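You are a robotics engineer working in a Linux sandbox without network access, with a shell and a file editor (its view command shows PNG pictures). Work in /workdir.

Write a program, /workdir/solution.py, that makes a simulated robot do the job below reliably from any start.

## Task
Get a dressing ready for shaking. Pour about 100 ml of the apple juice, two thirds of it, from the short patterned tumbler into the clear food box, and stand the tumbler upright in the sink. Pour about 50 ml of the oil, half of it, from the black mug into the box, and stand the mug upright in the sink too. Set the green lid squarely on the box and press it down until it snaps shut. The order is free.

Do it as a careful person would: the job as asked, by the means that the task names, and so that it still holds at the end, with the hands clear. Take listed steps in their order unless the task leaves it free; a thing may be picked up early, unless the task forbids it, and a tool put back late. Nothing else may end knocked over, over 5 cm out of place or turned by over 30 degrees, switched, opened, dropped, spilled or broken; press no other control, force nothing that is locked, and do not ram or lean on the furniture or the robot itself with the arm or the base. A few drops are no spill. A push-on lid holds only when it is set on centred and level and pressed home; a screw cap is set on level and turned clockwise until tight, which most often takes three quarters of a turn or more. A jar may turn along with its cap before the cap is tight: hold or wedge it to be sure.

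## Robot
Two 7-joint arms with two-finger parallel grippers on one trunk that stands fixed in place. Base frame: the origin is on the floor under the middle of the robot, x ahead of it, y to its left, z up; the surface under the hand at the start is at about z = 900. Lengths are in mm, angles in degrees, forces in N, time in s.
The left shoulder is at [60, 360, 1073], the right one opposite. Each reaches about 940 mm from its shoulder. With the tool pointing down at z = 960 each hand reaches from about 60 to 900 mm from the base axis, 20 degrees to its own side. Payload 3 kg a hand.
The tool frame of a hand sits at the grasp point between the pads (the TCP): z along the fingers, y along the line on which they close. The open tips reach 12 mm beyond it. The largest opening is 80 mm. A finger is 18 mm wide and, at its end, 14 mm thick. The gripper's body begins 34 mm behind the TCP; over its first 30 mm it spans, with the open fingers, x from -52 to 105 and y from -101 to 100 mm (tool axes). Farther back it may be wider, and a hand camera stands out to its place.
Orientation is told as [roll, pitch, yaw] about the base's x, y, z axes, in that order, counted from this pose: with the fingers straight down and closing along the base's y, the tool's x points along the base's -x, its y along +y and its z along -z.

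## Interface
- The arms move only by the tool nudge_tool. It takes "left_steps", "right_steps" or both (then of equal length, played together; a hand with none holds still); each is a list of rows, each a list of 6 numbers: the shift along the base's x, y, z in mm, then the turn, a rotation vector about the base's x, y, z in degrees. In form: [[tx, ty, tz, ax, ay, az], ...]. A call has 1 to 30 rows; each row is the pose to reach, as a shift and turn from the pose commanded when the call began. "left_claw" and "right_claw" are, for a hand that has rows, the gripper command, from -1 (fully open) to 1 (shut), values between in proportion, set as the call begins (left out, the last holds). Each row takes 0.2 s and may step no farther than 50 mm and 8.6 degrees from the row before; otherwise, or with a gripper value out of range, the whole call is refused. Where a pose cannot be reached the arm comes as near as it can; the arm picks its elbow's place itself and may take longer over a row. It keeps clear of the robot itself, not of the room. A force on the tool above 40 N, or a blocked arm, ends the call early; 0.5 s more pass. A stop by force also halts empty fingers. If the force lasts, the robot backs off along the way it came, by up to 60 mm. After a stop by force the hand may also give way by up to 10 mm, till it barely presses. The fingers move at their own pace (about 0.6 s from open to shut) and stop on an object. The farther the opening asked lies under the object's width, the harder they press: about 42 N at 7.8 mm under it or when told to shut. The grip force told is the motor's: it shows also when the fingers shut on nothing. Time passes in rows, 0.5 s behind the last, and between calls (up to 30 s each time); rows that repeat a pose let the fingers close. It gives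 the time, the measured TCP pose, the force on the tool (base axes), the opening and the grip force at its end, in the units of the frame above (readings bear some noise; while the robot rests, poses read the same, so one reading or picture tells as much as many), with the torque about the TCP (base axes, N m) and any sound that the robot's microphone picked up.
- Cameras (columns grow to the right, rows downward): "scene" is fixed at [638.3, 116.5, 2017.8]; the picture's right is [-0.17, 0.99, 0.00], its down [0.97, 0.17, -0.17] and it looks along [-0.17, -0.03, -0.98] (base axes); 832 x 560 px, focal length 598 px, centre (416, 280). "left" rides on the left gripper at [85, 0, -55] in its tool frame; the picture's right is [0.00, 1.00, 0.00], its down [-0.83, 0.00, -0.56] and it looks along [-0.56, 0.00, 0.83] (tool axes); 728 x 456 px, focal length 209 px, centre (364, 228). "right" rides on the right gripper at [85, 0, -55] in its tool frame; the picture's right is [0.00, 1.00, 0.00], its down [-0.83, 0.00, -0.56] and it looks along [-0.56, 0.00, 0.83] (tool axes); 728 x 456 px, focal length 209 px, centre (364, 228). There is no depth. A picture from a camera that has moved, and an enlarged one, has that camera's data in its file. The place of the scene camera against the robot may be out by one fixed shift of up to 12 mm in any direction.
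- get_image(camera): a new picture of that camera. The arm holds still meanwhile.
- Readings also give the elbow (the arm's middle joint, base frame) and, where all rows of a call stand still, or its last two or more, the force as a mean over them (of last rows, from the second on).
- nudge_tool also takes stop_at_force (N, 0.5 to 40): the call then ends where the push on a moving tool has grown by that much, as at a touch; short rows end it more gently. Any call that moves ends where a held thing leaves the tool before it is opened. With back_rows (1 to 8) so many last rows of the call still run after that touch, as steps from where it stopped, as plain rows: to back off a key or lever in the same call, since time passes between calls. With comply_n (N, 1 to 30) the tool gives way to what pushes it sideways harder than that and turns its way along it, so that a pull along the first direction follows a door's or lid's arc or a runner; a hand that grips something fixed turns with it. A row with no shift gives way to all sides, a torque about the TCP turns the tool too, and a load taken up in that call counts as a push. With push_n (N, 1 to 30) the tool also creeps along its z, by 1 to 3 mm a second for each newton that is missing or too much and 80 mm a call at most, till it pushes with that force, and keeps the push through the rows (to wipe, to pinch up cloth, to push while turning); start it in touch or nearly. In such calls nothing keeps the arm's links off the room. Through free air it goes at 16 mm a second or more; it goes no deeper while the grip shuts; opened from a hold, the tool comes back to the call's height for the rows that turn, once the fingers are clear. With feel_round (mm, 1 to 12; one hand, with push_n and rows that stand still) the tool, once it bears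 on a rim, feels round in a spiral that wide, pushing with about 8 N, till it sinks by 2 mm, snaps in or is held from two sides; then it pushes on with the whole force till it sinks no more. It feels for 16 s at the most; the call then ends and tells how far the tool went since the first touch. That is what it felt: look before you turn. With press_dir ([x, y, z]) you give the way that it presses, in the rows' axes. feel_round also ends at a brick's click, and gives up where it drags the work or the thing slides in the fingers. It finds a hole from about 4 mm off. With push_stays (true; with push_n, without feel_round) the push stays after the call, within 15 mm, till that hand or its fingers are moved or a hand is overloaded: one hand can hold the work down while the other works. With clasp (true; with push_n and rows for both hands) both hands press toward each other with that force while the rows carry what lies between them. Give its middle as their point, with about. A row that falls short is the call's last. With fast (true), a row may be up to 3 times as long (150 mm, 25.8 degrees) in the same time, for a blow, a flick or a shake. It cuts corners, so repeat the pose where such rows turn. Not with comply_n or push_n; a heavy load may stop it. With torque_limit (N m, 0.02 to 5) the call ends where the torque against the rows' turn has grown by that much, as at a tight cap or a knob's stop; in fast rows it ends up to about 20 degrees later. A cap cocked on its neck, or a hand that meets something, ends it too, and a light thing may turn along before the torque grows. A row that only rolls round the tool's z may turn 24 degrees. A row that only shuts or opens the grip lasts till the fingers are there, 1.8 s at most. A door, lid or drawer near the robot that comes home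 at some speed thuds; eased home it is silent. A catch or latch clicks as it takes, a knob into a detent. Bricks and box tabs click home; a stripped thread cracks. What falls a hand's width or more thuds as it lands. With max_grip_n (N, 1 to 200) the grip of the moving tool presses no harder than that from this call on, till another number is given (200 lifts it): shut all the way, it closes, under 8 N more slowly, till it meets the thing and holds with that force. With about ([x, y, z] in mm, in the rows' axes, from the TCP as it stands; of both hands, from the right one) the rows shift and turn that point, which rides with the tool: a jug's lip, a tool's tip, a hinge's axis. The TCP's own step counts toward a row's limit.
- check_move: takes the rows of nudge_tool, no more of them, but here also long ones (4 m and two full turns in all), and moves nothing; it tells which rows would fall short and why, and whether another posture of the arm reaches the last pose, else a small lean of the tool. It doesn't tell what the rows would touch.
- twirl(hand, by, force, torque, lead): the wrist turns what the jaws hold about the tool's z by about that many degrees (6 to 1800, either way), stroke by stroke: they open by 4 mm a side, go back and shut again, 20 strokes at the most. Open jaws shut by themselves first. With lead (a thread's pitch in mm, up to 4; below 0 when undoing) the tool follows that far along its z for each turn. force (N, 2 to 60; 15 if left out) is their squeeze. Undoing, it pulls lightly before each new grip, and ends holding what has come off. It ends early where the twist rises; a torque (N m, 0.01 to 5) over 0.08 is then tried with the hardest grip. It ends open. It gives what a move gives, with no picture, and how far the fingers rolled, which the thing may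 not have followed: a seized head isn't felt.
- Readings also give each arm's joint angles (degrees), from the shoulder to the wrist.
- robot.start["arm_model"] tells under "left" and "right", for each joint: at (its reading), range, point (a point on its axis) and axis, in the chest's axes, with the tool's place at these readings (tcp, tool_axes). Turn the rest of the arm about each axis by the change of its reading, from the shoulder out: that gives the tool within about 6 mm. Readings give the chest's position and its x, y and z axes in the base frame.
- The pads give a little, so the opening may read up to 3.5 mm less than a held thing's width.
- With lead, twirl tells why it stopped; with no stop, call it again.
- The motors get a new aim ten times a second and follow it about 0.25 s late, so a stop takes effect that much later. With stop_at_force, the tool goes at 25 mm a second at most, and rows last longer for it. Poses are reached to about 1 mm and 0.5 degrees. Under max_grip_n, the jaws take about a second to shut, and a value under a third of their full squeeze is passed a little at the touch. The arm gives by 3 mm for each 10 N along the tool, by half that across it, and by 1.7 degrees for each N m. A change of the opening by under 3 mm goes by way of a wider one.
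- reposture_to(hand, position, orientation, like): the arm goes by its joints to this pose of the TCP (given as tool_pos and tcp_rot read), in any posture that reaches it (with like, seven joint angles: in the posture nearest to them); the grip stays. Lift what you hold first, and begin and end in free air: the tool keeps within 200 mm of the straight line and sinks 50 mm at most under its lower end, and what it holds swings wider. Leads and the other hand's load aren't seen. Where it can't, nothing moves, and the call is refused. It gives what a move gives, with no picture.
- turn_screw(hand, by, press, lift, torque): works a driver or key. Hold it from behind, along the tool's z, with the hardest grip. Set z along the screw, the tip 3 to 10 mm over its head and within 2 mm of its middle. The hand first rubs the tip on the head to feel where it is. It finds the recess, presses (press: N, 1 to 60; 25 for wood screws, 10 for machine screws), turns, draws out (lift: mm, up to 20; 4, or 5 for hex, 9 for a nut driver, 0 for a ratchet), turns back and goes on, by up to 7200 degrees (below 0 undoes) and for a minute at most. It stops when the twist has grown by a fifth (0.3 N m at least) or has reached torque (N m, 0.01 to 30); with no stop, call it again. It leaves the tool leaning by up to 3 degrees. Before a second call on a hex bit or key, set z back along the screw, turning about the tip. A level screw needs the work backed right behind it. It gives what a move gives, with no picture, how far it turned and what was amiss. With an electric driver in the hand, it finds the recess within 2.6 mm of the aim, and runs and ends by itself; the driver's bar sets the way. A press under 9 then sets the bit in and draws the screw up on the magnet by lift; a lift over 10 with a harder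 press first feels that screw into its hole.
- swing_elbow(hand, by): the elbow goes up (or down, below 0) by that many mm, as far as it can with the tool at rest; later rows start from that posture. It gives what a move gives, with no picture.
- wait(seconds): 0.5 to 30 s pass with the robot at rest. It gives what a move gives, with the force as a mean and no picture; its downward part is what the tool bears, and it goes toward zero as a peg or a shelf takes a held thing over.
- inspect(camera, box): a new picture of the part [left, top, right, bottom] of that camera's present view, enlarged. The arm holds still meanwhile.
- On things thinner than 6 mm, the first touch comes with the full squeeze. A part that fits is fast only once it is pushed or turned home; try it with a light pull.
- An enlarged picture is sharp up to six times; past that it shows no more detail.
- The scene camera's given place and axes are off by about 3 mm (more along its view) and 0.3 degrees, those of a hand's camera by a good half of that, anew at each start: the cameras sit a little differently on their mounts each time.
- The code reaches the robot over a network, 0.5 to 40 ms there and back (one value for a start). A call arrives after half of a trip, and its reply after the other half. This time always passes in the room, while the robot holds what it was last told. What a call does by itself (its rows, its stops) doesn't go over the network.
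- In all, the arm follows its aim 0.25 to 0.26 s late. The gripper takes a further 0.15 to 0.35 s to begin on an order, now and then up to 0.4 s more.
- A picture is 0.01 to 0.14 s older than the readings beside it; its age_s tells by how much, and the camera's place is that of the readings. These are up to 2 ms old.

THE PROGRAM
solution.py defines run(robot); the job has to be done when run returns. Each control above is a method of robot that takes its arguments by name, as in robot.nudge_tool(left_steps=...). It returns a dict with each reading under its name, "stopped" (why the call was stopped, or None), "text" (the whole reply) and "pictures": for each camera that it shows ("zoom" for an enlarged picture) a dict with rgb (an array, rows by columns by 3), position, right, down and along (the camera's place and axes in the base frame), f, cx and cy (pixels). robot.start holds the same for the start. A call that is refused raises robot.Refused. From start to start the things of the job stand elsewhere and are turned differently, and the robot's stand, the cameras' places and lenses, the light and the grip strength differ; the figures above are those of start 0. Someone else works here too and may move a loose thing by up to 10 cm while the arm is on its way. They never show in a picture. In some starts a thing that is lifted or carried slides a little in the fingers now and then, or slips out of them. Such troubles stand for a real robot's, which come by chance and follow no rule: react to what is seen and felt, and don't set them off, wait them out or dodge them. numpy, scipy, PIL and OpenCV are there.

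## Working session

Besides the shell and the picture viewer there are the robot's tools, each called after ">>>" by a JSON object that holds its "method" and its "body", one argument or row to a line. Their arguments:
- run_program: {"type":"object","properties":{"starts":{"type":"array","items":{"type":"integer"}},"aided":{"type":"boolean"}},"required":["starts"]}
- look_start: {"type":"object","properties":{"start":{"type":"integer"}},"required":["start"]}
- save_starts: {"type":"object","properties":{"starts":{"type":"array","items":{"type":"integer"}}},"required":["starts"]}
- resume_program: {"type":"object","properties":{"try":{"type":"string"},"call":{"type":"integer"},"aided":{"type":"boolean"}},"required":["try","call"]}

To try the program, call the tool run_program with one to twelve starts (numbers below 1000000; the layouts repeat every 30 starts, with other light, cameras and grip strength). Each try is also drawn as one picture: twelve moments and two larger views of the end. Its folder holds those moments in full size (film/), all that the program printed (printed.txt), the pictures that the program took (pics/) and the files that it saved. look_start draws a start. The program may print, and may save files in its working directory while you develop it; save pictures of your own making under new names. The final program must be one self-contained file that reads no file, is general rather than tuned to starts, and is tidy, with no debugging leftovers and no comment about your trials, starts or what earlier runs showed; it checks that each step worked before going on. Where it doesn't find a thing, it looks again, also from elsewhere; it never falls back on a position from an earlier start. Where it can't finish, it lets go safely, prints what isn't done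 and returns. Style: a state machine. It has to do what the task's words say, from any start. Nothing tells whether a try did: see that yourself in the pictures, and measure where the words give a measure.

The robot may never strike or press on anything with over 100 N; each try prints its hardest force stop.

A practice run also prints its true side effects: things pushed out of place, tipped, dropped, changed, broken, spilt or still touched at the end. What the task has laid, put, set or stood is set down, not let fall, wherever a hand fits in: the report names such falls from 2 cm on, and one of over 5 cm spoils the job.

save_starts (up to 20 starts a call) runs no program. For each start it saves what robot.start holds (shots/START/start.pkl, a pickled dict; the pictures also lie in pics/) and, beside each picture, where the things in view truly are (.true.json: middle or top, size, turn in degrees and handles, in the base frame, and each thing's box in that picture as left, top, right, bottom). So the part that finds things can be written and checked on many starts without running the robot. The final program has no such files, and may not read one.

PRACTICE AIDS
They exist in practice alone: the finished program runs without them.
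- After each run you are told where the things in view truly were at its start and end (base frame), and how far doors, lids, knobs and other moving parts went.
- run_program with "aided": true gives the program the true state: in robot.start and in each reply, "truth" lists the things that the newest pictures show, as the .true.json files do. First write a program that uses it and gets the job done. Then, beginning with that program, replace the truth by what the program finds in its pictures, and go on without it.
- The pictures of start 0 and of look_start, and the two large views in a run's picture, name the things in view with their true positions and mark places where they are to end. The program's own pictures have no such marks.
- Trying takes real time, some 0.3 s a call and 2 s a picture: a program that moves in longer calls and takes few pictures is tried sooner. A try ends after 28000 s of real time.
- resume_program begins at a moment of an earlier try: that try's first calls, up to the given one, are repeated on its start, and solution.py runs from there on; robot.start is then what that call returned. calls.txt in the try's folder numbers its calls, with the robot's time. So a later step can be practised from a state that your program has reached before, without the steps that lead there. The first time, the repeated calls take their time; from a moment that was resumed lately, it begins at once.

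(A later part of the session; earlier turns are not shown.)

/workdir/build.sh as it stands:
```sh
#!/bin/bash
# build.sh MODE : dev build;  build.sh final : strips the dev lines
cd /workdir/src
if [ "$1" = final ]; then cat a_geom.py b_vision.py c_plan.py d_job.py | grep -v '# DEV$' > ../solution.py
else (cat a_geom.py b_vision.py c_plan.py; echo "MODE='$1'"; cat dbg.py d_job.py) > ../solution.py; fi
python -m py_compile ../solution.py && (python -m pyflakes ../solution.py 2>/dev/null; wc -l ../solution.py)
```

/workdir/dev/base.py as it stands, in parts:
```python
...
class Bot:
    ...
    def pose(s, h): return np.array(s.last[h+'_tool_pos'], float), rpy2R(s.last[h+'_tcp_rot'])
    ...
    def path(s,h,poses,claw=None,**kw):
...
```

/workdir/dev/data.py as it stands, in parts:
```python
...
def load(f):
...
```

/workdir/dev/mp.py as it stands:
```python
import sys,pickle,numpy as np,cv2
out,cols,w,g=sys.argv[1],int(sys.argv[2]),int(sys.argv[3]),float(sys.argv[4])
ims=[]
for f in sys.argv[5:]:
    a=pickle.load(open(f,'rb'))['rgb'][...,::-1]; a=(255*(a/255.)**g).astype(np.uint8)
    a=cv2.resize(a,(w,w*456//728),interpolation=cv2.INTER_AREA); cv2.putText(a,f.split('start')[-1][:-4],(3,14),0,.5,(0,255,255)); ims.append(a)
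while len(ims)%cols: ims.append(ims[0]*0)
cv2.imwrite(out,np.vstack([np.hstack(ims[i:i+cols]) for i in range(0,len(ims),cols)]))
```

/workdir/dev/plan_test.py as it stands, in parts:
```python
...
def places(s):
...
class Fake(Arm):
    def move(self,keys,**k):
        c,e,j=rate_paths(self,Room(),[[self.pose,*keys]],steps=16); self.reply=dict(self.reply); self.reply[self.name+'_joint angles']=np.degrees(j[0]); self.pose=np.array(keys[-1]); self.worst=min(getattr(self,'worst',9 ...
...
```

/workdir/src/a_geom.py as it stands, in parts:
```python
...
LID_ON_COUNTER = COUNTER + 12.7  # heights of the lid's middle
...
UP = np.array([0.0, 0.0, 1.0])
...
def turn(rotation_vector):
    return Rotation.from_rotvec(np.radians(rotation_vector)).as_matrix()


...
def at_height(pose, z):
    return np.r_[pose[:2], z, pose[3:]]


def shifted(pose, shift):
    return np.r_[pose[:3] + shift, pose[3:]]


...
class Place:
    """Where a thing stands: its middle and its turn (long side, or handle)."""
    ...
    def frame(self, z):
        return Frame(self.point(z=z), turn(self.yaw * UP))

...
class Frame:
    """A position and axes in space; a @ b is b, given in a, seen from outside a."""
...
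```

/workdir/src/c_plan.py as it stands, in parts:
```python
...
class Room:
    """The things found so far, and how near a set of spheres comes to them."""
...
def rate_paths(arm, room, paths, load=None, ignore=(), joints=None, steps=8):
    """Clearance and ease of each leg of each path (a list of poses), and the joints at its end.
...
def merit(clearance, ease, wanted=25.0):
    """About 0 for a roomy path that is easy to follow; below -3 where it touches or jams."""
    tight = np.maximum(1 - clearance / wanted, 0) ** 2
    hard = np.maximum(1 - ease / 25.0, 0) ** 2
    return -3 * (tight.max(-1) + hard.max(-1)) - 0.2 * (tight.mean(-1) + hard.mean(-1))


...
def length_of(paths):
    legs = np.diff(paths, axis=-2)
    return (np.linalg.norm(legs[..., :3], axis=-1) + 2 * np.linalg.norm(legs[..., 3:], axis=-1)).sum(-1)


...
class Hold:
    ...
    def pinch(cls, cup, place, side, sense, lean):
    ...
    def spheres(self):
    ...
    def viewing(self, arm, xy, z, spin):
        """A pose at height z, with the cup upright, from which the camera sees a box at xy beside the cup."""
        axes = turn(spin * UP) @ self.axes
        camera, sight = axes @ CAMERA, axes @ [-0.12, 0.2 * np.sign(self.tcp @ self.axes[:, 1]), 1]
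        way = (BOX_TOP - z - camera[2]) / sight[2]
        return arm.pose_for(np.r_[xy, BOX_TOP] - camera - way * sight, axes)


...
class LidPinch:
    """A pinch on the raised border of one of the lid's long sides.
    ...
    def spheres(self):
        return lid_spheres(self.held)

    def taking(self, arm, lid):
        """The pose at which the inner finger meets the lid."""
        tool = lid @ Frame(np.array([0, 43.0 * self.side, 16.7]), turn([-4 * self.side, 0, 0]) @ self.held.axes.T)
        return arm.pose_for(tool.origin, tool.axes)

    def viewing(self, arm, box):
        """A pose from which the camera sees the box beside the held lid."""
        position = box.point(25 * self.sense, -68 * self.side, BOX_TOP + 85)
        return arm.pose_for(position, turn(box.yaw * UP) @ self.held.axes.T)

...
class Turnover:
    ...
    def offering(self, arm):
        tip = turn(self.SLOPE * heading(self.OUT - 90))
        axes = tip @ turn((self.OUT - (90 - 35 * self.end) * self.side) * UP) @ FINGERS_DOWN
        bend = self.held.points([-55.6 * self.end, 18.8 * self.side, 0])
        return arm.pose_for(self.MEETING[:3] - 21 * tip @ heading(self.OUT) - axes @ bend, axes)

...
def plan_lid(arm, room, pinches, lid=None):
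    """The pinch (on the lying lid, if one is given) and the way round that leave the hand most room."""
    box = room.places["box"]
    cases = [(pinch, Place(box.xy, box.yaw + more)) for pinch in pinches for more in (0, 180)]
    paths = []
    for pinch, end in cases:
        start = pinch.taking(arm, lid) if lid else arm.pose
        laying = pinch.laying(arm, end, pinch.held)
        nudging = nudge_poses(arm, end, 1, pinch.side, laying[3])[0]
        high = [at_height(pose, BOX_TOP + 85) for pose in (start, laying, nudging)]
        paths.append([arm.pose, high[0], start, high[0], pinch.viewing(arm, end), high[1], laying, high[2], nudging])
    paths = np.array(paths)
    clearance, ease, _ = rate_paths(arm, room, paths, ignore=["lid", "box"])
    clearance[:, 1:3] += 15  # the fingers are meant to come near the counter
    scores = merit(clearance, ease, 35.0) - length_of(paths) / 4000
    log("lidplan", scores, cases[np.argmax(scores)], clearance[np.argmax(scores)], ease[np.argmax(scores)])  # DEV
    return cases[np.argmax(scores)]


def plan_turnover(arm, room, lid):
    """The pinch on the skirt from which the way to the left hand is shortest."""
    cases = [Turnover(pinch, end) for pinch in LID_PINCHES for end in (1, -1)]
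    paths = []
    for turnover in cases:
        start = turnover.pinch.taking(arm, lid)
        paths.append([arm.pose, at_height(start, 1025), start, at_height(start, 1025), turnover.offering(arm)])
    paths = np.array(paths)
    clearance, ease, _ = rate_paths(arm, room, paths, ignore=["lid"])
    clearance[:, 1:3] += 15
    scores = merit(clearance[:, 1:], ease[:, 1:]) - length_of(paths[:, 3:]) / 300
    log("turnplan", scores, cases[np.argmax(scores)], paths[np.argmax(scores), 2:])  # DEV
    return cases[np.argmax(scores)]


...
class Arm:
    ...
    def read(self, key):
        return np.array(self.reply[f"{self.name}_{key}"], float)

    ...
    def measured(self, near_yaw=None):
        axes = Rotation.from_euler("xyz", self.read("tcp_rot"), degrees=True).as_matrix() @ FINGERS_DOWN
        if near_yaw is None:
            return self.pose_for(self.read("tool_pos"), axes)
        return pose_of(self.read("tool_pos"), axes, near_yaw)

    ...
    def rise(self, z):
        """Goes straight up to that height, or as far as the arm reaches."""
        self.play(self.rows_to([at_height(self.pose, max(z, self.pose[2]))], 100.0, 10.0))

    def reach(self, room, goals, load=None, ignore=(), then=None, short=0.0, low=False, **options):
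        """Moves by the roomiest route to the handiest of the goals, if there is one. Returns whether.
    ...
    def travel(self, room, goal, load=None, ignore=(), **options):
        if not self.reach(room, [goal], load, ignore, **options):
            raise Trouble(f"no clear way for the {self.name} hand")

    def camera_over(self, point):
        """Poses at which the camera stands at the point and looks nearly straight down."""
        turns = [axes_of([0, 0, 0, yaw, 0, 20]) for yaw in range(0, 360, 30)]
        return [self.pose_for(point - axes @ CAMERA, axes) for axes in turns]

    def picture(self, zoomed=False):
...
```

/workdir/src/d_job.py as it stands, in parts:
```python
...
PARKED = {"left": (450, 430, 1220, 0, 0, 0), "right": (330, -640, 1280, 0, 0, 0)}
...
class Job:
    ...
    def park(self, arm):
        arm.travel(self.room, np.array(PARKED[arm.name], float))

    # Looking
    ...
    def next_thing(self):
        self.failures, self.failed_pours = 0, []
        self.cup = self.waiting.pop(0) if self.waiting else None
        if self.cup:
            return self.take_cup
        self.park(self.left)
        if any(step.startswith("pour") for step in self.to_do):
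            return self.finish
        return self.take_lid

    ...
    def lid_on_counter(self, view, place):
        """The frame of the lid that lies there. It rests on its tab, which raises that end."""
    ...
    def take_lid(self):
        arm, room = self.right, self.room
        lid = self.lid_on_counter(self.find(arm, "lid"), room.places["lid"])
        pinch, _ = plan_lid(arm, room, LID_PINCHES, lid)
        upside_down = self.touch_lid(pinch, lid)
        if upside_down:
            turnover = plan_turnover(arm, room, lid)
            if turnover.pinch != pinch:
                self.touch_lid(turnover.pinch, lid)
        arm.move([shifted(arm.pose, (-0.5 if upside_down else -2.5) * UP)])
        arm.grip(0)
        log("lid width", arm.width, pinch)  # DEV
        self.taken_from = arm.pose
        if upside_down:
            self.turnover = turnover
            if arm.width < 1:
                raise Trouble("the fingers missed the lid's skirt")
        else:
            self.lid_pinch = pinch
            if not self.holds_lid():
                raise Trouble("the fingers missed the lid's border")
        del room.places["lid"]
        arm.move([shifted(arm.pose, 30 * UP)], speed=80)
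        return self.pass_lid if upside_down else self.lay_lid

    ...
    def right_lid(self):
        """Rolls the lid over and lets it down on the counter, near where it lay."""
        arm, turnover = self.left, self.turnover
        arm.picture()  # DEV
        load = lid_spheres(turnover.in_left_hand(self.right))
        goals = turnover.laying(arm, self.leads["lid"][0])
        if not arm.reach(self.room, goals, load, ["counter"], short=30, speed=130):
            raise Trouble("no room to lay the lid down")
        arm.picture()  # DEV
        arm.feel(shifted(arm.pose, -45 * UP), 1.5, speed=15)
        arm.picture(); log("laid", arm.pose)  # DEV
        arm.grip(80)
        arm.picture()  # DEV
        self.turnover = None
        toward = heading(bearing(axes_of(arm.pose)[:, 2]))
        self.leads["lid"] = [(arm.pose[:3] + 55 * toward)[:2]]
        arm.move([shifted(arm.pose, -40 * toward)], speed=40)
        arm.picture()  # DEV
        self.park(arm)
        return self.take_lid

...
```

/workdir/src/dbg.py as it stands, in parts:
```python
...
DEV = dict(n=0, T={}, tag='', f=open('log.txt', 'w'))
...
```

```bash
cd /workdir; cat runs/034_start14/log.txt | cut -c1-200
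```

```text
== take_lid 395.4
travel [ 429.  -382.1 1089.2  -90.     0.    20. ] [190.5 165.5 148.  148. ] [30.9 31.7 27.6 27.6] 1154.0
   seen 1 lid [ 435.2 -336.2] 82.5 score 0.71 900.0 err (array([ 0.2, -0.2,  1.5]), 180)
   seen 1 lid [ 434.5 -340.4] 82.26 score 0.57 6.08 err (array([-0.5, -4.4,  1.3]), 180)
lidplan [-2.4 -5.2 -2.5 -5.7 -3.6 -4.1 -3.4 -3.8] (LidPinch(side=1, sense=1), Place(xy=array([ 329., -173.]), yaw=0)) [131.6  30.   44.6 131.8 123.9  74.2  81.6  55. ] [13.6  4.7  5.4 13.  14.5 15.4 1
travel [ 391.8 -335.4  989.4   82.2   -4.    -2.7] [159.2 250.6 252.3  75. ] [29.4 35.2 35.4  9.5] 1215.0
   seen 2 lid [ 436.9 -337.3] 79.0 score 0.64 stands err (array([ 1.9, -1.3, -2. ]), 180)
lid touch -11.28
turnplan [-2.5 -2.9 -3.4 -2.9 -1.6 -2.  -3.3 -4.9] Turnover(pinch=LidPinch(side=-1, sense=1), end=1, passed=False) [[ 477.  -347.   929.4   82.4    4.    -2.7]
 [ 477.  -347.  1025.    82.4    4.    -2.7]
 [ 440.5 -333.7 1057.8   45.    16.4  -11.5]]
travel [ 477.  -347.   989.4   82.4    4.    -2.7] [ 40.8 244.5 230.1  40.5] [ 7.  38.1 45.9 28. ] 1215.0
   seen 3 lid [ 435.9 -337.6] 80.0 score 0.66 stands err (array([ 0.9, -1.6, -1. ]), 180)
== recover_lid 417.3
== take_lid 422.9
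travel [ 465.8 -283.3 1089.2   60.     0.    20. ] [121.4 119.  118.8 119. ] [37.7 37.5 38.9 43.5] 1100.0
   seen 6 lid [ 435.2 -337.6] 82.5 score 0.71 900.0 err (array([ 0.2, -1.6,  1.5]), 180)
   seen 6 lid [ 435.  -343.2] 82.23 score 0.53 7.95 err (array([ 0. , -7.2,  1.2]), 180)
lidplan [-2.  -4.7 -2.6 -5.6 -3.2 -3.6 -2.8 -3.8] (LidPinch(side=1, sense=1), Place(xy=array([ 329., -173.]), yaw=0)) [119.6  30.   44.6 131.8 133.   74.2  81.6  55. ] [14.8  6.4  7.  13.8 14.5 15.2 1
travel [ 392.3 -338.2  989.4   82.1   -4.    -2.7] [126.5 189.7 205.1  75. ] [44.4 26.  26.2 10.5] 1160.0
   seen 7 lid [ 436.9 -336.5] 79.0 score 0.64 stands err (array([ 1.9, -0.5, -2. ]), 180)
lid touch -10.98
turnplan [-2.3 -2.7 -3.3 -2.9 -1.2 -1.7 -3.2 -5.9] Turnover(pinch=LidPinch(side=-1, sense=1), end=1, passed=False) [[ 477.5 -349.8  929.4   82.3    4.    -2.7]
 [ 477.5 -349.8 1025.    82.3    4.    -2.7]
 [ 440.5 -333.7 1057.8   45.    16.4  -11.5]]
travel [ 477.5 -349.8  989.4   82.3    4.    -2.7] [ 41.4 244.2 230.2  41.2] [ 8.6 39.2 46.7 28.8] 1215.0
   seen 8 lid [ 435.2 -338.2] 81.0 score 0.66 stands err (array([ 0.2, -2.2,  0. ]), 180)
== recover_lid 440.7
== take_lid 446.1
travel [ 465.8 -284.8 1089.2   60.     0.    20. ] [122.1 119.1 118.9 119. ] [38.3 38.  39.2 43.6] 1100.0
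   seen 11 lid [ 435.2 -338.2] 82.5 score 0.71 900.0 err (array([ 0.2, -2.2,  1.5]), 180)
   seen 11 lid [ 435.7 -336.6] 80.31 score 0.64 -3.0 err (array([ 0.7, -0.6, -0.7]), 180)
lidplan [-4.2 -6.7 -3.7 -7.8 -3.1 -3.1 -1.7 -2.5] (LidPinch(side=-1, sense=-1), Place(xy=array([ 329., -173.]), yaw=0)) [119.5  30.   44.6 131.8 133.   74.2  81.6  55. ] [16.7  8.6  9.1 15.  15.8 10.4
travel [ 393.4 -328.6  989.4   80.4   -4.     2.7] [121.2 146.3 158.4  75. ] [43.9 20.1 20.5 12.3] 1110.0
   seen 12 lid [ 437.2 -338.2] 79.0 score 0.64 stands err (array([ 2.2, -2.2, -2. ]), 180)
lid touch -11.18
turnplan [-5.9 -8.8 -2.6 -3.  -5.  -4.6 -2.  -2.4] Turnover(pinch=LidPinch(side=-1, sense=-1), end=1, passed=False) [[ 393.4 -328.6  929.4   80.4   -4.     2.7]
 [ 393.4 -328.6 1025.    80.4   -4.     2.7]
 [ 455.6 -331.1 1057.8  155.   -16.4  -11.5]]
lid width 2.3 LidPinch(side=-1, sense=-1)
== pass_lid 461.2
travel [ 455.6 -331.1 1057.8  155.   -16.4  -11.5] [33.  56.9 54.4 54.4] [10.7 15.5 20.  29.5] 1025.0
travel [ 420.2 -174.5 1105.5   10.   -70.     0. ] [129.3 116.1  70.2  70.2] [49.  35.5 31.8 32. ] 1221.2
corner width 16.4 [-0.2  1.4 -0.5]
travel [ 330. -640. 1280.    0.    0.    0.] [145.3 157.1 287.  362.1] [30.1 30.2 37.5 55.2] 1102.79
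== right_lid 483.6
travel [ 475.2 -283.2  989.  -180.    56.     0. ] [42.4 40.3 18.3 21.3] [37.  17.  18.2 12.4] 1215.0
laid [ 475.2 -282.9  980.3 -179.8   56.    -0.1]
travel [ 450.  430. 1220.    0.    0.    0.] [ 41.8 129.3 131.6 200. ] [ 11.1 -12.8   3.2  16.8] 1215.0
== recover_lid 505.4
== take_lid 509.7
travel [ 536.3 -337.9 1089.2    0.     0.    20. ] [354.9 278.5  99.7  99.7] [58.8 53.5 53.1 60.2] 1325.0
   seen 24 lid [ 439.8 -324.8] 35.5 score 0.66 900.0 err (array([ 0.8, -1.8, -0.5]), 3)
   seen 24 lid [ 437.  -325.3] 35.71 score 0.84 5.49 err (array([-2. , -2.3, -0.3]), 3)
lidplan [-1.5 -4.8 -1.7 -5.9 -2.  -2.5 -2.4 -2.9] (LidPinch(side=1, sense=1), Place(xy=array([ 329., -173.]), yaw=0)) [ 98.3  30.   44.6 131.8 133.   74.2  81.6  55. ] [17.7  9.4 10.1 14.  14.5 15.2 1
travel [ 411.2 -290.9  989.4   35.6   -4.    -2.7] [ 99.7  99.8 105.2  52.3] [60.2 38.5 19.7 12.8] 1089.25
   seen 25 lid [ 439.8 -326.7] 33.5 score 0.53 stands err (array([ 0.8, -3.7, -2.5]), 3)
== recover_lid 519.9
== take_lid 525.6
travel [ 492.7 -294.3 1089.2   30.    -0.    20. ] [136.7 136.3 109.6 109.6] [23.4 25.  38.4 51.5] 1100.0
   seen 28 lid [ 440.4 -325.4] 34.5 score 0.7 900.0 err (array([ 1.4, -2.4, -1.5]), 3)
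   seen 28 lid [ 438.2 -326.1] 36.02 score 0.96 5.26 err (array([-0.8, -3.1,  0. ]), 3)
lidplan [-1.5 -4.8 -1.7 -5.8 -2.  -2.4 -2.4 -3. ] (LidPinch(side=1, sense=1), Place(xy=array([ 329., -173.]), yaw=0)) [109.4  30.   44.6 131.8 133.   74.2  81.6  55. ] [17.8  9.6 10.2 14.1 14.5 15.2 1
travel [ 412.3 -291.8  989.4   35.9   -4.    -2.7] [109.6 110.5 105.8  53.4] [51.5 35.  19.8 12.9] 1089.25
   seen 29 lid [ 439.8 -327.1] 34.5 score 0.57 stands err (array([ 0.8, -4.1, -1.5]), 3)
== recover_lid 533.9
== finish 539.7
travel [ 450.  430. 1220.    0.    0.    0.] [ 41.8 129.3 131.6 200. ] [ 11.1 -12.8   3.2  16.8] 1215.0
```

View /workdir/runs/034_start14/film.png

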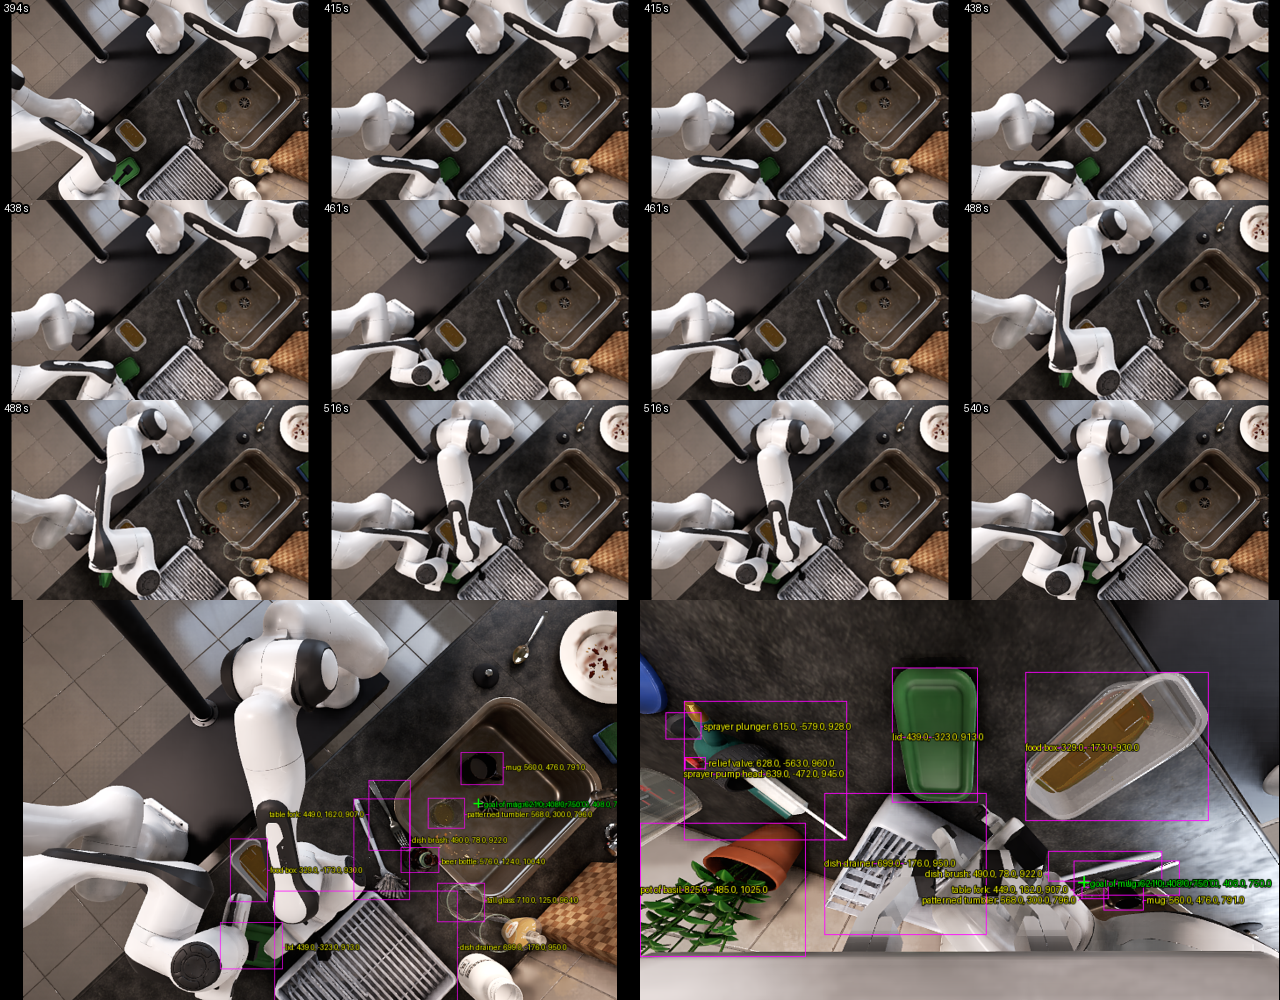

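```bash
cd /workdir; ls runs/034_start14/*.pkl | sed -n 13,24p; python dev/mp.py /tmp/m.png 3 480 0.8 runs/034_start14/1[3-9]*.pkl runs/034_start14/2[0-1]*.pkl; python - <<'EOF'
import pickle,glob,numpy as np
for f in sorted(glob.glob('/workdir/runs/034_start14/*.pkl'))[12:23]:
    p=pickle.load(open(f,'rb')); l=[t for t in p['truth'] if t['name']=='lid']
    print(f[-18:], l and (l[0]['centre'],l[0].get('yaw'),l[0].get('tilt')), p['reply']['left_tool_pos'],p['reply']['right_tool_pos'],p['reply']['left_grip_width'],p['reply']['time'])
EOF
```

```text
runs/034_start14/13_pass_lid.pkl
runs/034_start14/14_pass_lid.pkl
runs/034_start14/15_pass_lid.pkl
runs/034_start14/16_pass_lid.pkl
runs/034_start14/17_right_lid.pkl
runs/034_start14/18_right_lid.pkl
runs/034_start14/19_right_lid.pkl
runs/034_start14/20_right_lid.pkl
runs/034_start14/21_right_lid.pkl
runs/034_start14/22_right_lid.pkl
runs/034_start14/23_right_lid.pkl
runs/034_start14/24_take_lid.pkl
14/13_pass_lid.pkl ([474.0, -286.0, 1055.0], -23.0, 159) [448.3, 430.7, 1221.1] [453.9, -332.1, 1058.0] 24.0 465.2
14/14_pass_lid.pkl ([474.0, -286.0, 1055.0], -23.0, 159) [418.7, -173.8, 1103.9] [454.0, -332.0, 1057.8] 59.4 469.1
14/15_pass_lid.pkl ([474.0, -286.0, 1055.0], -23.0, 159) [430.5, -230.4, 1084.5] [454.0, -331.8, 1057.8] 59.4 472.6
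14/16_pass_lid.pkl ([474.0, -287.0, 1057.0], -23.0, 157) [430.2, -230.4, 1084.3] [454.0, -331.9, 1058.0] 16.4 474.9
4/17_right_lid.pkl ([474.0, -287.0, 1057.0], -23.0, 157) [430.2, -230.4, 1084.3] [454.0, -331.9, 1058.0] 16.4 474.9
4/18_right_lid.pkl ([441.0, -341.0, 982.0], -149.0, 32) [475.1, -282.6, 1018.4] [328.1, -640.5, 1279.9] 16.3 497.3
4/19_right_lid.pkl ([441.0, -342.0, 944.0], -149.0, 32) [475.2, -282.9, 980.3] [328.2, -640.5, 1279.9] 16.3 501.1
4/20_right_lid.pkl ([441.0, -333.0, 930.0], -147.0, 18) [475.2, -282.8, 980.2] [328.2, -640.5, 1279.9] 79.7 503.3
4/21_right_lid.pkl ([439.0, -323.0, 913.0], -144.0, 3) [475.7, -243.7, 980.9] [328.2, -640.5, 1279.9] 79.7 505.4
4/22_right_lid.pkl ([439.0, -323.0, 913.0], -144.0, 3) [475.7, -243.7, 980.9] [328.2, -640.5, 1279.9] 79.7 505.4
4/23_right_lid.pkl ([439.0, -323.0, 913.0], -144.0, 3) [430.1, -230.5, 1084.3] [328.2, -640.4, 1279.9] 16.3 483.6
```

View /tmp/m.png

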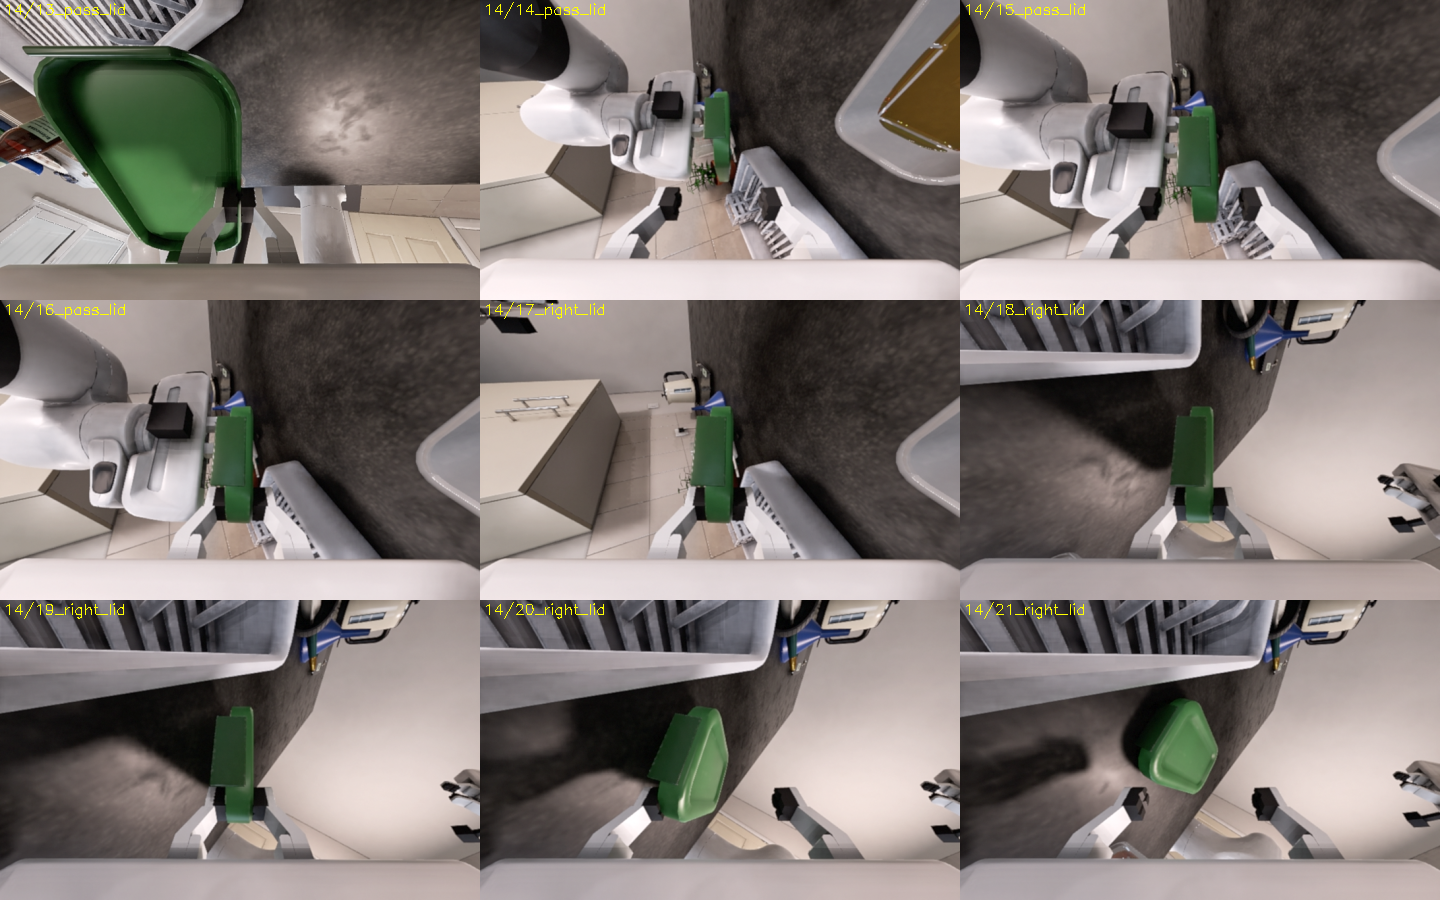

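```bash
cd /workdir; cat dev/plan_test.py | head -60; python - <<'EOF'
p='src/c_plan.py'; s=open(p).read()
s=s.replace('''        start = turnover.pinch.taking(arm, lid)
        paths.append([arm.pose, at_height(start, 1025), start, at_height(start, 1025), turnover.offering(arm)])
    paths = np.array(paths)
    clearance, ease, _ = rate_paths(arm, room, paths, ignore=["lid"])
    clearance[:, 1:3] += 15
    scores = merit(clearance[:, 1:], ease[:, 1:]) - length_of(paths[:, 3:]) / 300
''','''        start = shifted(turnover.pinch.taking(arm, lid), -12 * UP)
        paths.append([arm.pose, at_height(start, 1025), start, at_height(start, 1025), turnover.offering(arm)])
    paths = np.array(paths)
    clearance, ease, _ = rate_paths(arm, room, paths, ignore=["lid", "counter"])
    scores = merit(clearance[:, 1:], ease[:, 1:], 15.0) - length_of(paths[:, 3:]) / 300
''')
s=s.replace('''    clearance, ease, _ = rate_paths(arm, room, paths, ignore=["lid", "box"])
    clearance[:, 1:3] += 15  # the fingers are meant to come near the counter
    scores = merit(clearance, ease, 35.0) - length_of(paths) / 4000
''','''    clearance, ease, _ = rate_paths(arm, room, paths, ignore=["lid", "box", "counter"])
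    scores = merit(clearance, ease, 30.0) - length_of(paths) / 4000
''')
s=s.replace('''    def camera_over(self, point):''','''    def unwind(self, position):
        """Goes by the joints to that spot, fingers down, in the posture that the arm began in."""
        self.reply = self.robot.reposture_to(hand=self.name, position=list(position), orientation=[0, 0, 0],
                                             like=list(self.robot.start[f"{self.name}_joint angles"]))
        self.pose = self.measured()

    def camera_over(self, point):''')
open(p,'w').write(s)
p='src/d_job.py'; s=open(p).read()
s=s.replace('''        arm.travel(self.room, np.array(PARKED[arm.name], float))
''','''        goal = np.array(PARKED[arm.name], float)
        if np.abs(arm.pose - goal).max() > 5 and not arm.reach(self.room, [goal]):
            arm.rise(goal[2])
            arm.unwind(goal[:3].tolist())
''')
s=s.replace('''        self.park(self.left)
        if any(step''','''        if any(step''')
s=s.replace('''        arm, room = self.right, self.room
        lid = self.lid_on_counter(''','''        arm, room = self.right, self.room
        self.park(self.left)
        lid = self.lid_on_counter(''')
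s=s.replace('''        arm.picture()  # DEV
        self.park(arm)
        return self.take_lid''','''        arm.picture()  # DEV
        return self.take_lid''')
open(p,'w').write(s)
EOF
sed -i 's/position=list(position), orientation/position=position, orientation/' src/c_plan.py; ./build.sh flip
```

```text
import pickle,json,sys,time,types,os
src=''.join(open(f'/workdir/src/{f}.py').read() for f in ('a_geom','c_plan'))
def log(*a):
    if a[0] in SHOW: print('  ',*[round(float(x),2) if isinstance(x,(float,np.floating)) else x for x in a])
SHOW=os.environ.get('SHOW','pinch pour set').split()
exec(src)
np.set_printoptions(precision=1, suppress=True, linewidth=200)
def places(s):
    t={}
    for c in ['scene','left','right']:
        for th in json.load(open(f'/workdir/shots/{s}/pics/000_{c}.true.json'))['things']: t[th['name']]=th
    if 'patterned tumbler' not in t or 'mug' not in t or 'food box' not in t: return None
    tu=np.array(t['patterned tumbler']['centre'][:2]); P={}
    P['tumbler']=Place(tu); P['bottle']=Place(tu+[-76,65]); P['glass 1']=Place(tu+[58,66]); P['glass 2']=Place(tu+[158,69]); P['drainer']=Place(tu+[46,-236],90); P['sink']=Place(tu+[-31,349]); P['lid']=Place(tu+[-262,-380],90)
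    m=t['mug']; P['mug']=Place(np.array(m['centre'][:2])-17*heading(m['yaw'])[:2],m['yaw']); b=t['food box']; P['box']=Place(np.array(b['centre'][:2]),b['yaw'])
    return P
class Fake(Arm):
    def move(self,keys,**k):
        c,e,j=rate_paths(self,Room(),[[self.pose,*keys]],steps=16); self.reply=dict(self.reply); self.reply[self.name+'_joint angles']=np.degrees(j[0]); self.pose=np.array(keys[-1]); self.worst=min(getattr(self,'worst',99),e.min())
if __name__=='__main__':
  for s in map(int,sys.argv[1:]):
    P=places(s)
    if P is None: print('skip',s); continue
    rob=types.SimpleNamespace(start=pickle.load(open(f'/workdir/shots/{s}/start.pkl','rb')))
    arm=Fake(rob,'left'); room=Room(); room.places=P; print('=====',s,P['box'],P['mug']); t0=time.time()
    arm.move([np.array((570, 90, 1240, 0, 0, 0.))])
    try:
      for cup in (TUMBLER,MUG):
        assert arm.reach(room,arm.camera_over(np.r_[P[cup.name].xy,1270 if cup is TUMBLER else 1215]))
        h=plan_pinch(arm,room,cup); g=h.standing(arm,P[cup.name].xy,COUNTER)
        arm.move([at_height(arm.pose,1150),at_height(g,1150),g]); 
        if 'q' in SHOW: print('   q',np.degrees(arm.joints))
        arm.move([shifted(g,25*UP)]); del P[cup.name]
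        p,route=plan_pour(arm,room,h,[])
        assert arm.reach(room,[h.viewing(arm,P['box'].xy,1068,spin) for spin in range(0,360,30)],h.spheres(),then=route[-1])
        p,route=plan_pour(arm,room,h,[]); arm.move([*route,*p.poses(arm,(25,50,70))]); arm.move(p.poses(arm,(25,50,70))[::-1])
        spot,route=plan_set_down(arm,room,h); arm.move([*route,at_height(route[-1],1010)]); P[cup.name]=spot
    except Trouble as e: print('TROUBLE',e)
    print('  worst ease',round(arm.worst,1))
1515 ../solution.py
```

```bash
cd /workdir; cat > /tmp/lp.py <<'EOF'
import os,sys; os.environ['SHOW']='none'
text=open('/workdir/dev/plan_test.py').read().split("if __name__")[0]
if len(sys.argv)>1: text=text.replace("/workdir/src/","/tmp/src_030/")
exec(text)
OUT=[]
def log(*a):
    if a[0] in('lidplan','travel'): OUT.append(a)
for s in range(30):
    P=places(s); P['tumbler']=Place(P['sink'].xy+(-60,-100)); P['mug']=Place(P['sink'].xy+(-60,80))
    rob=types.SimpleNamespace(start=pickle.load(open(f'/workdir/shots/{s}/start.pkl','rb')))
    R=Fake(rob,'right'); room=Room(); room.places=P
    R.move([np.array((330,-640,1280,0,0,0.))]); R.reach(room,R.camera_over(np.r_[P['lid'].xy,1170]))
    lid=Place(P['lid'].xy,-90).frame(LID_ON_COUNTER)@Frame(np.zeros(3),turn([0,-2.7,0]))
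    pinch,box=plan_lid(R,room,[LidPinch(a,b) for a in(1,-1) for b in (1,-1)],lid); o=OUT[-1]
    t=pinch.taking(R,lid); R.travel(room,shifted(t,60*UP),ignore=['lid']); R.move([t,shifted(t,28*UP)]); del P['lid']
    _,box=plan_lid(R,room,[pinch]); kw={} if len(sys.argv)>1 else dict(low=True)
    R.travel(room,pinch.viewing(R,box),pinch.spheres(),**kw); v=OUT[-1]
    print(s,pinch.side,pinch.sense,round(box.yaw),'c',round(o[3].min()),'e',round(o[4].min()),'yaw',round(t[3]),round(R.pose[3]),'| carry c',round(v[2][1:].min()),'e',round(v[3][1:].min()),v[4:] )
EOF
paste <(python /tmp/lp.py old) <(python /tmp/lp.py) | sed 's/np.float64//'
```

```text
0 1 1 19 c 29 e 21 yaw -90 19 | carry c 50 e 28 ()	0 -1 -1 199 c 107 e 15 yaw 90 19 | carry c 50 e 22 ((1025.0),)
1 1 1 90 c 29 e 17 yaw -90 90 | carry c 38 e 28 ()	1 1 -1 -90 c 13 e 18 yaw 90 90 | carry c 35 e 22 ((1025.0),)
2 -1 -1 266 c 30 e 17 yaw 90 86 | carry c 38 e 29 ()	2 -1 -1 266 c 52 e 16 yaw 90 86 | carry c 31 e 25 ((1025.0),)
3 1 1 38 c 29 e 23 yaw -90 38 | carry c 55 e 33 ()	3 -1 -1 38 c 43 e 14 yaw 90 218 | carry c 37 e 18 ((1025.0),)
4 1 1 80 c 29 e 13 yaw -90 80 | carry c 48 e 23 ()	4 1 1 80 c 13 e 13 yaw -90 80 | carry c 48 e 23 ((1025.0),)
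5 1 -1 -150 c 29 e 27 yaw 90 30 | carry c 38 e 42 ()	5 -1 -1 -150 c 95 e 17 yaw 90 30 | carry c 36 e 24 ((1025.0),)
6 1 -1 -90 c 29 e 30 yaw 90 90 | carry c 38 e 30 ()	6 -1 -1 -90 c 97 e 14 yaw 90 90 | carry c 38 e 21 ((1025.0),)
7 1 -1 0 c 29 e 21 yaw 90 180 | carry c 60 e 24 ()	7 1 -1 0 c 13 e 21 yaw 90 180 | carry c 60 e 24 ((1025.0),)
8 1 1 -26 c 29 e 17 yaw -90 -26 | carry c 44 e 19 ()	8 1 1 -26 c 13 e 17 yaw -90 -26 | carry c 43 e 19 ((1025.0),)
9 1 -1 -90 c 29 e 17 yaw 90 90 | carry c 60 e 18 ()	9 1 -1 -90 c 13 e 17 yaw 90 90 | carry c 38 e 16 ((1025.0),)
10 1 1 325 c 20 e 17 yaw -90 -35 | carry c 60 e 19 ()	10 1 1 325 c 13 e 17 yaw -90 -35 | carry c 56 e 19 ((1025.0),)
11 1 1 21 c 29 e 14 yaw -90 21 | carry c 49 e 22 ()	11 -1 -1 -159 c 107 e 8 yaw 90 21 | carry c 49 e 17 ((1025.0),)
12 1 -1 -148 c 29 e 16 yaw 90 32 | carry c 37 e 33 ()	12 1 -1 -148 c 13 e 16 yaw 90 32 | carry c 37 e 34 ((1025.0),)
13 1 1 6 c 29 e 27 yaw -90 6 | carry c 53 e 32 ()	13 -1 -1 -174 c 107 e 14 yaw 90 6 | carry c 53 e 21 ((1025.0),)
14 1 1 0 c 29 e 14 yaw -90 0 | carry c 40 e 14 ()	14 1 1 0 c 13 e 14 yaw -90 0 | carry c 40 e 14 ((1025.0),)
15 1 1 96 c 29 e 21 yaw -90 96 | carry c 32 e 32 ()	15 1 -1 276 c 13 e 26 yaw 90 96 | carry c 36 e 29 ((1025.0),)
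16 1 -1 198 c 29 e 20 yaw 90 18 | carry c 39 e 34 ()	16 1 -1 198 c 13 e 20 yaw 90 18 | carry c 39 e 34 ((1025.0),)
17 1 -1 188 c 29 e 25 yaw 90 8 | carry c 39 e 34 ()	17 1 -1 188 c 13 e 25 yaw 90 8 | carry c 39 e 35 ((1025.0),)
18 1 1 -2 c 29 e 21 yaw -90 -2 | carry c 60 e 26 ()	18 1 1 -2 c 13 e 21 yaw -90 -2 | carry c 60 e 27 ((1025.0),)
19 1 1 159 c 29 e 12 yaw -90 159 | carry c 46 e 27 ()	19 1 1 159 c 13 e 12 yaw -90 159 | carry c 36 e 23 ((1025.0),)
20 -1 -1 -177 c 30 e 17 yaw 90 3 | carry c 60 e 27 ()	20 -1 -1 -177 c 98 e 16 yaw 90 3 | carry c 56 e 23 ((1025.0),)
21 1 -1 215 c 29 e 32 yaw 90 35 | carry c 35 e 43 ()	21 -1 -1 215 c 72 e 17 yaw 90 35 | carry c 33 e 25 ((1025.0),)
22 1 -1 335 c 26 e 28 yaw 90 155 | carry c 54 e 28 ()	22 1 -1 335 c 13 e 28 yaw 90 155 | carry c 54 e 28 ((1025.0),)
23 1 1 11 c 23 e 26 yaw -90 11 | carry c 42 e 31 ()	23 1 1 11 c 13 e 26 yaw -90 11 | carry c 42 e 31 ((1025.0),)
24 1 -1 274 c 29 e 26 yaw 90 94 | carry c 35 e 25 ()	24 1 -1 274 c 13 e 26 yaw 90 94 | carry c 35 e 25 ((1025.0),)
25 1 1 9 c 29 e 27 yaw -90 9 | carry c 57 e 32 ()	25 -1 -1 9 c 107 e 14 yaw 90 189 | carry c 38 e 20 ((1025.0),)
26 1 1 6 c 29 e 17 yaw -90 6 | carry c 60 e 19 ()	26 1 1 6 c 13 e 17 yaw -90 6 | carry c 58 e 18 ((1025.0),)
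27 1 1 321 c 29 e 21 yaw -90 -39 | carry c 41 e 21 ()	27 -1 -1 321 c 97 e 14 yaw 90 141 | carry c 36 e 20 ((1025.0),)
28 -1 -1 191 c 30 e 23 yaw 90 11 | carry c 37 e 31 ()	28 -1 -1 191 c 100 e 23 yaw 90 11 | carry c 37 e 30 ((1025.0),)
29 1 1 190 c 29 e 9 yaw -90 190 | carry c 60 e 22 ()	29 1 1 10 c 12 e 17 yaw -90 10 | carry c 38 e 23 ((1025.0),)
```

>>> {"method": "resume_program", "body": {
  "try": "030_start14",
  "call": 82,
  "aided": true
}}

```text
start 14: the program ran to its end; ended at 517 s after 62 calls; force stops 0; side effects: none; picture: runs/035_start14/film.png
truly, at the start (base frame, mm): patterned tumbler middle [652.0, 59.0, 946.0], turned -78.0 degrees; food box middle [329.0, -173.0, 930.0], turned 0.0 degrees; sink bowl top [621.0, 408.0, 750.0], turned -90.0 degrees; mug middle [325.0, 323.0, 941.0], turned -3.0 degrees; beer bottle middle [576.0, 124.0, 1004.0], turned -90.0 degrees; tall glass middle [710.0, 125.0, 964.0], turned -82.0 degrees; soap pump middle [868.0, 177.0, 1056.0], slid to -0.0 (shut 0.0, open 11.0); dish drainer middle [698.0, -177.0, 950.0], turned -90.0 degrees; table fork middle [449.0, 162.0, 907.0], turned -17.0 degrees; pump collar middle [872.0, 180.0, 973.0], turned -86.0 degrees; mixer tap spout middle [829.0, 528.0, 1170.0], turned to 24.0 degrees (shut 0.0, open 60.0); tall glass middle [810.0, 128.0, 964.0], turned -65.0 degrees; dish brush middle [489.0, 75.0, 922.0], turned -24.0 degrees; lid middle [390.0, -321.0, 913.0], turned -90.0 degrees; chequered chopping board middle [927.0, 341.0, 1072.0], turned -90.0 degrees; soap dispenser middle [872.0, 180.0, 965.0], turned -86.0 degrees
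truly, at the end (base frame, mm): patterned tumbler middle [568.0, 300.0, 796.0], turned 65.0 degrees; food box middle [325.0, -176.0, 930.0], turned -1.0 degrees; sink bowl top [621.0, 408.0, 750.0], turned -90.0 degrees; mug middle [560.0, 476.0, 791.0], turned 19.0 degrees; mixer tap spout middle [829.0, 528.0, 1170.0], turned to 24.0 degrees (shut 0.0, open 60.0); beer bottle middle [576.0, 124.0, 1004.0], turned -90.0 degrees; table fork middle [449.0, 162.0, 907.0], turned -17.0 degrees; funnel middle [605.0, -715.0, 962.0], turned -90.0 degrees
truly, parts that move: soap pump slides from 0 (shut) to 11 (open) mm: -0 at the start, -0 to -0 on the way, -0 at the end; mixer tap spout turns from 0 (shut) to 60 (open) degrees: 24 at the start, 24 to 24 on the way, 24 at the end; relief valve slides from 0 (shut) to 8 (open) mm: -0 at the start, -0 to -0 on the way, -0 at the end; sprayer plunger slides from 0 (shut) to 85 (open) mm: 0 at the start, 0 to 0 on the way, 0 at the end
All done.
```

```bash
cd /workdir; grep -v "  seen" runs/035_start14/log.txt | cut -c1-170 | tail -32; cat > dev/moves.py <<'EOF'
import pickle,glob,sys,numpy as np,os
for pat in sys.argv[1:]:
  for d in sorted(glob.glob(f'/workdir/runs/{pat}_start*')):
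    T={}; out=[]
    for f in sorted(glob.glob(d+'/*.pkl')):
        try: p=pickle.load(open(f,'rb'))
        except Exception: continue
        if not isinstance(p,dict): continue
        for x in p.get('truth',[]):
            n=x['name']; c=np.array(x.get('centre',x.get('top')),float)
            known=T.setdefault(n,[])
            if known and min(np.linalg.norm(c-k) for k in known)>8 and abs(c[2]-known[0][2])<4 and n not in('tall glass',):
                out.append((os.path.basename(f)[:-4],n,known[-1].tolist(),c.tolist()))
            known.append(c)
    print(os.path.basename(d),out)
EOF
python dev/moves.py 02[0-9] 030 | cut -c1-330
```

```text
lid width 2.2 LidPinch(side=1, sense=1)
== pass_lid 415.6
travel [ 455.6 -331.1 1057.8  155.   -16.4  -11.5] [33.  55.2 53.2 54.4] [ 7.5 13.  19.1 30.5] 1025.0
travel [ 420.2 -174.5 1105.5   10.   -70.     0. ] [129.3 116.1  70.2  70.2] [49.  35.5 31.8 32. ] 1221.2
corner width 16.3 [-0.1  1.5 -0.7]
travel [ 330. -640. 1280.    0.    0.    0.] [145.3 157.1 287.  322.8] [34.8 30.9 36.6 58.6] 1102.79
== right_lid 438.1
travel [ 474.6 -281.2  989.  -180.    56.     0. ] [41.9 39.5 18.7 21.3] [37.2 17.5 18.7 12.2] 1215.0
laid [ 474.4 -281.2 1006.6 -179.9   55.9   -0.2]
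== take_lid 458.3
travel [ 450.  430. 1220.    0.    0.    0.] [ 51.9 129.  131.8 200. ] [ 13.8 -30.7   4.2  17.5] 1215.0
travel [ 535.3 -336.2 1089.2    0.     0.    20. ] [322.  261.1  99.9  99.9] [58.6 49.7 49.9 60. ] 1280.0
travel [ 511.2 -296.  1089.2   -0.     0.    20. ] [ 99.9 100.2 102.9 106.3] [60.  57.8 55.8 55.8] 1089.25
lidplan [-1.  -5.  -1.7 -5.8 -1.9 -2.5 -4.7 -5. ] (LidPinch(side=1, sense=1), Place(xy=array([ 329., -173.]), yaw=0)) [105.2  70.3  73.2 133.5 134.1 134.2 121.8  65.3] [2
travel [ 424.7 -261.5  989.4   30.8   -4.    -2.7] [106.3 100.   58.8  31.8] [55.8 36.6 18.6 15.8] 1089.25
lid touch 2.22
lid width 10.7 LidPinch(side=1, sense=1)
== lay_lid 481.5
lidplan [-0.8 -5. ] (LidPinch(side=1, sense=1), Place(xy=array([ 329., -173.]), yaw=0)) [ 83.6  78.7  83.6 133.7 135.5 135.6 121.8  65.3] [14.5 13.9 14.5 13.9 14.4 15.2 1
travel [ 354. -241. 1046.    0.    0.    0.] [15.2 38.3 56.4 60.3] [14.4 16.4 13.9 13.9] 1025.0
lid set -0.25
   LID-BOX 16 a -6.0 v -4.0 z 968.0 dyaw 0.0 tilt 9 lidyaw -180.0
== seat_lid 493.4
pushed 0.0 False
   moved food box [ 329. -173.  930.] -> [ 325. -176.  930.] -1.0 tilt 0
   LID-BOX 17 a 0.0 v 0.0 z 961.0 dyaw 0.0 tilt 0 lidyaw 179.0
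== press_lid 504.1
  NOTE t 511.3 ['heard: snap'] stopped in row 21 (right hand): the force on the tool changed by as much as was asked; the [ 328.2 -174.7  976.3]
pressed 14 976.3 True
   LID-BOX 18 a 0.0 v 0.0 z 959.0 dyaw 0.0 tilt 0 lidyaw 179.0
== finish 512.8
travel [ 330. -640. 1280.    0.    0.    0.] [ 71.2 182.8 311.1 345.4] [15.1 36.4 40.9 57.5] 1215.0
020_start16 []
021_start16 []
022_start16 [('3_before', 'lid', [464.0, -65.0, 973.0], [427.0, 12.0, 1013.0]), ('6_before', 'lid', [455.0, -68.0, 973.0], [406.0, 5.0, 1016.0]), ('8_before', 'lid', [451.0, -66.0, 973.0], [399.0, 0.0, 1013.0])]
023_start16 []
024_start16 [('1_push', 'food box', [466.0, -68.0, 930.0], [442.0, 6.0, 930.0]), ('1_push', 'lid', [469.0, -61.0, 966.0], [442.0, 6.0, 961.0]), ('2_push', 'food box', [443.0, 8.0, 930.0], [418.0, 79.0, 930.0]), ('2_push', 'lid', [442.0, 8.0, 961.0], [418.0, 79.0, 961.0]), ('4_rel', 'lid', [394.0, 152.0, 969.0], [380.0, 239.0, 96
025_start0 []
025_start1 []
025_start2 []
025_start3 []
026_start0 []
026_start1 []
026_start2 []
026_start3 []
027_start2 []
027_start4 []
027_start5 []
027_start6 []
028_start6 []
028_start7 []
028_start8 []
028_start9 [('17_lay_lid', 'lid', [390.0, -371.0, 913.0], [442.0, -367.0, 913.0])]
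029_start10 []
029_start11 []
029_start12 []
029_start13 []
029_start14 []
029_start15 []
029_start17 [('08_aim', 'patterned tumbler', [702.0, 109.0, 946.0], [748.0, 83.0, 946.0]), ('26_seat_lid', 'food box', [498.0, -58.0, 930.0], [507.0, -61.0, 930.0])]
029_start18 []
030_start14 []
030_start19 []
030_start20 []
030_start21 []
030_start22 []
030_start23 []
030_start24 []
030_start25 []
030_start26 []
030_start4 []
```

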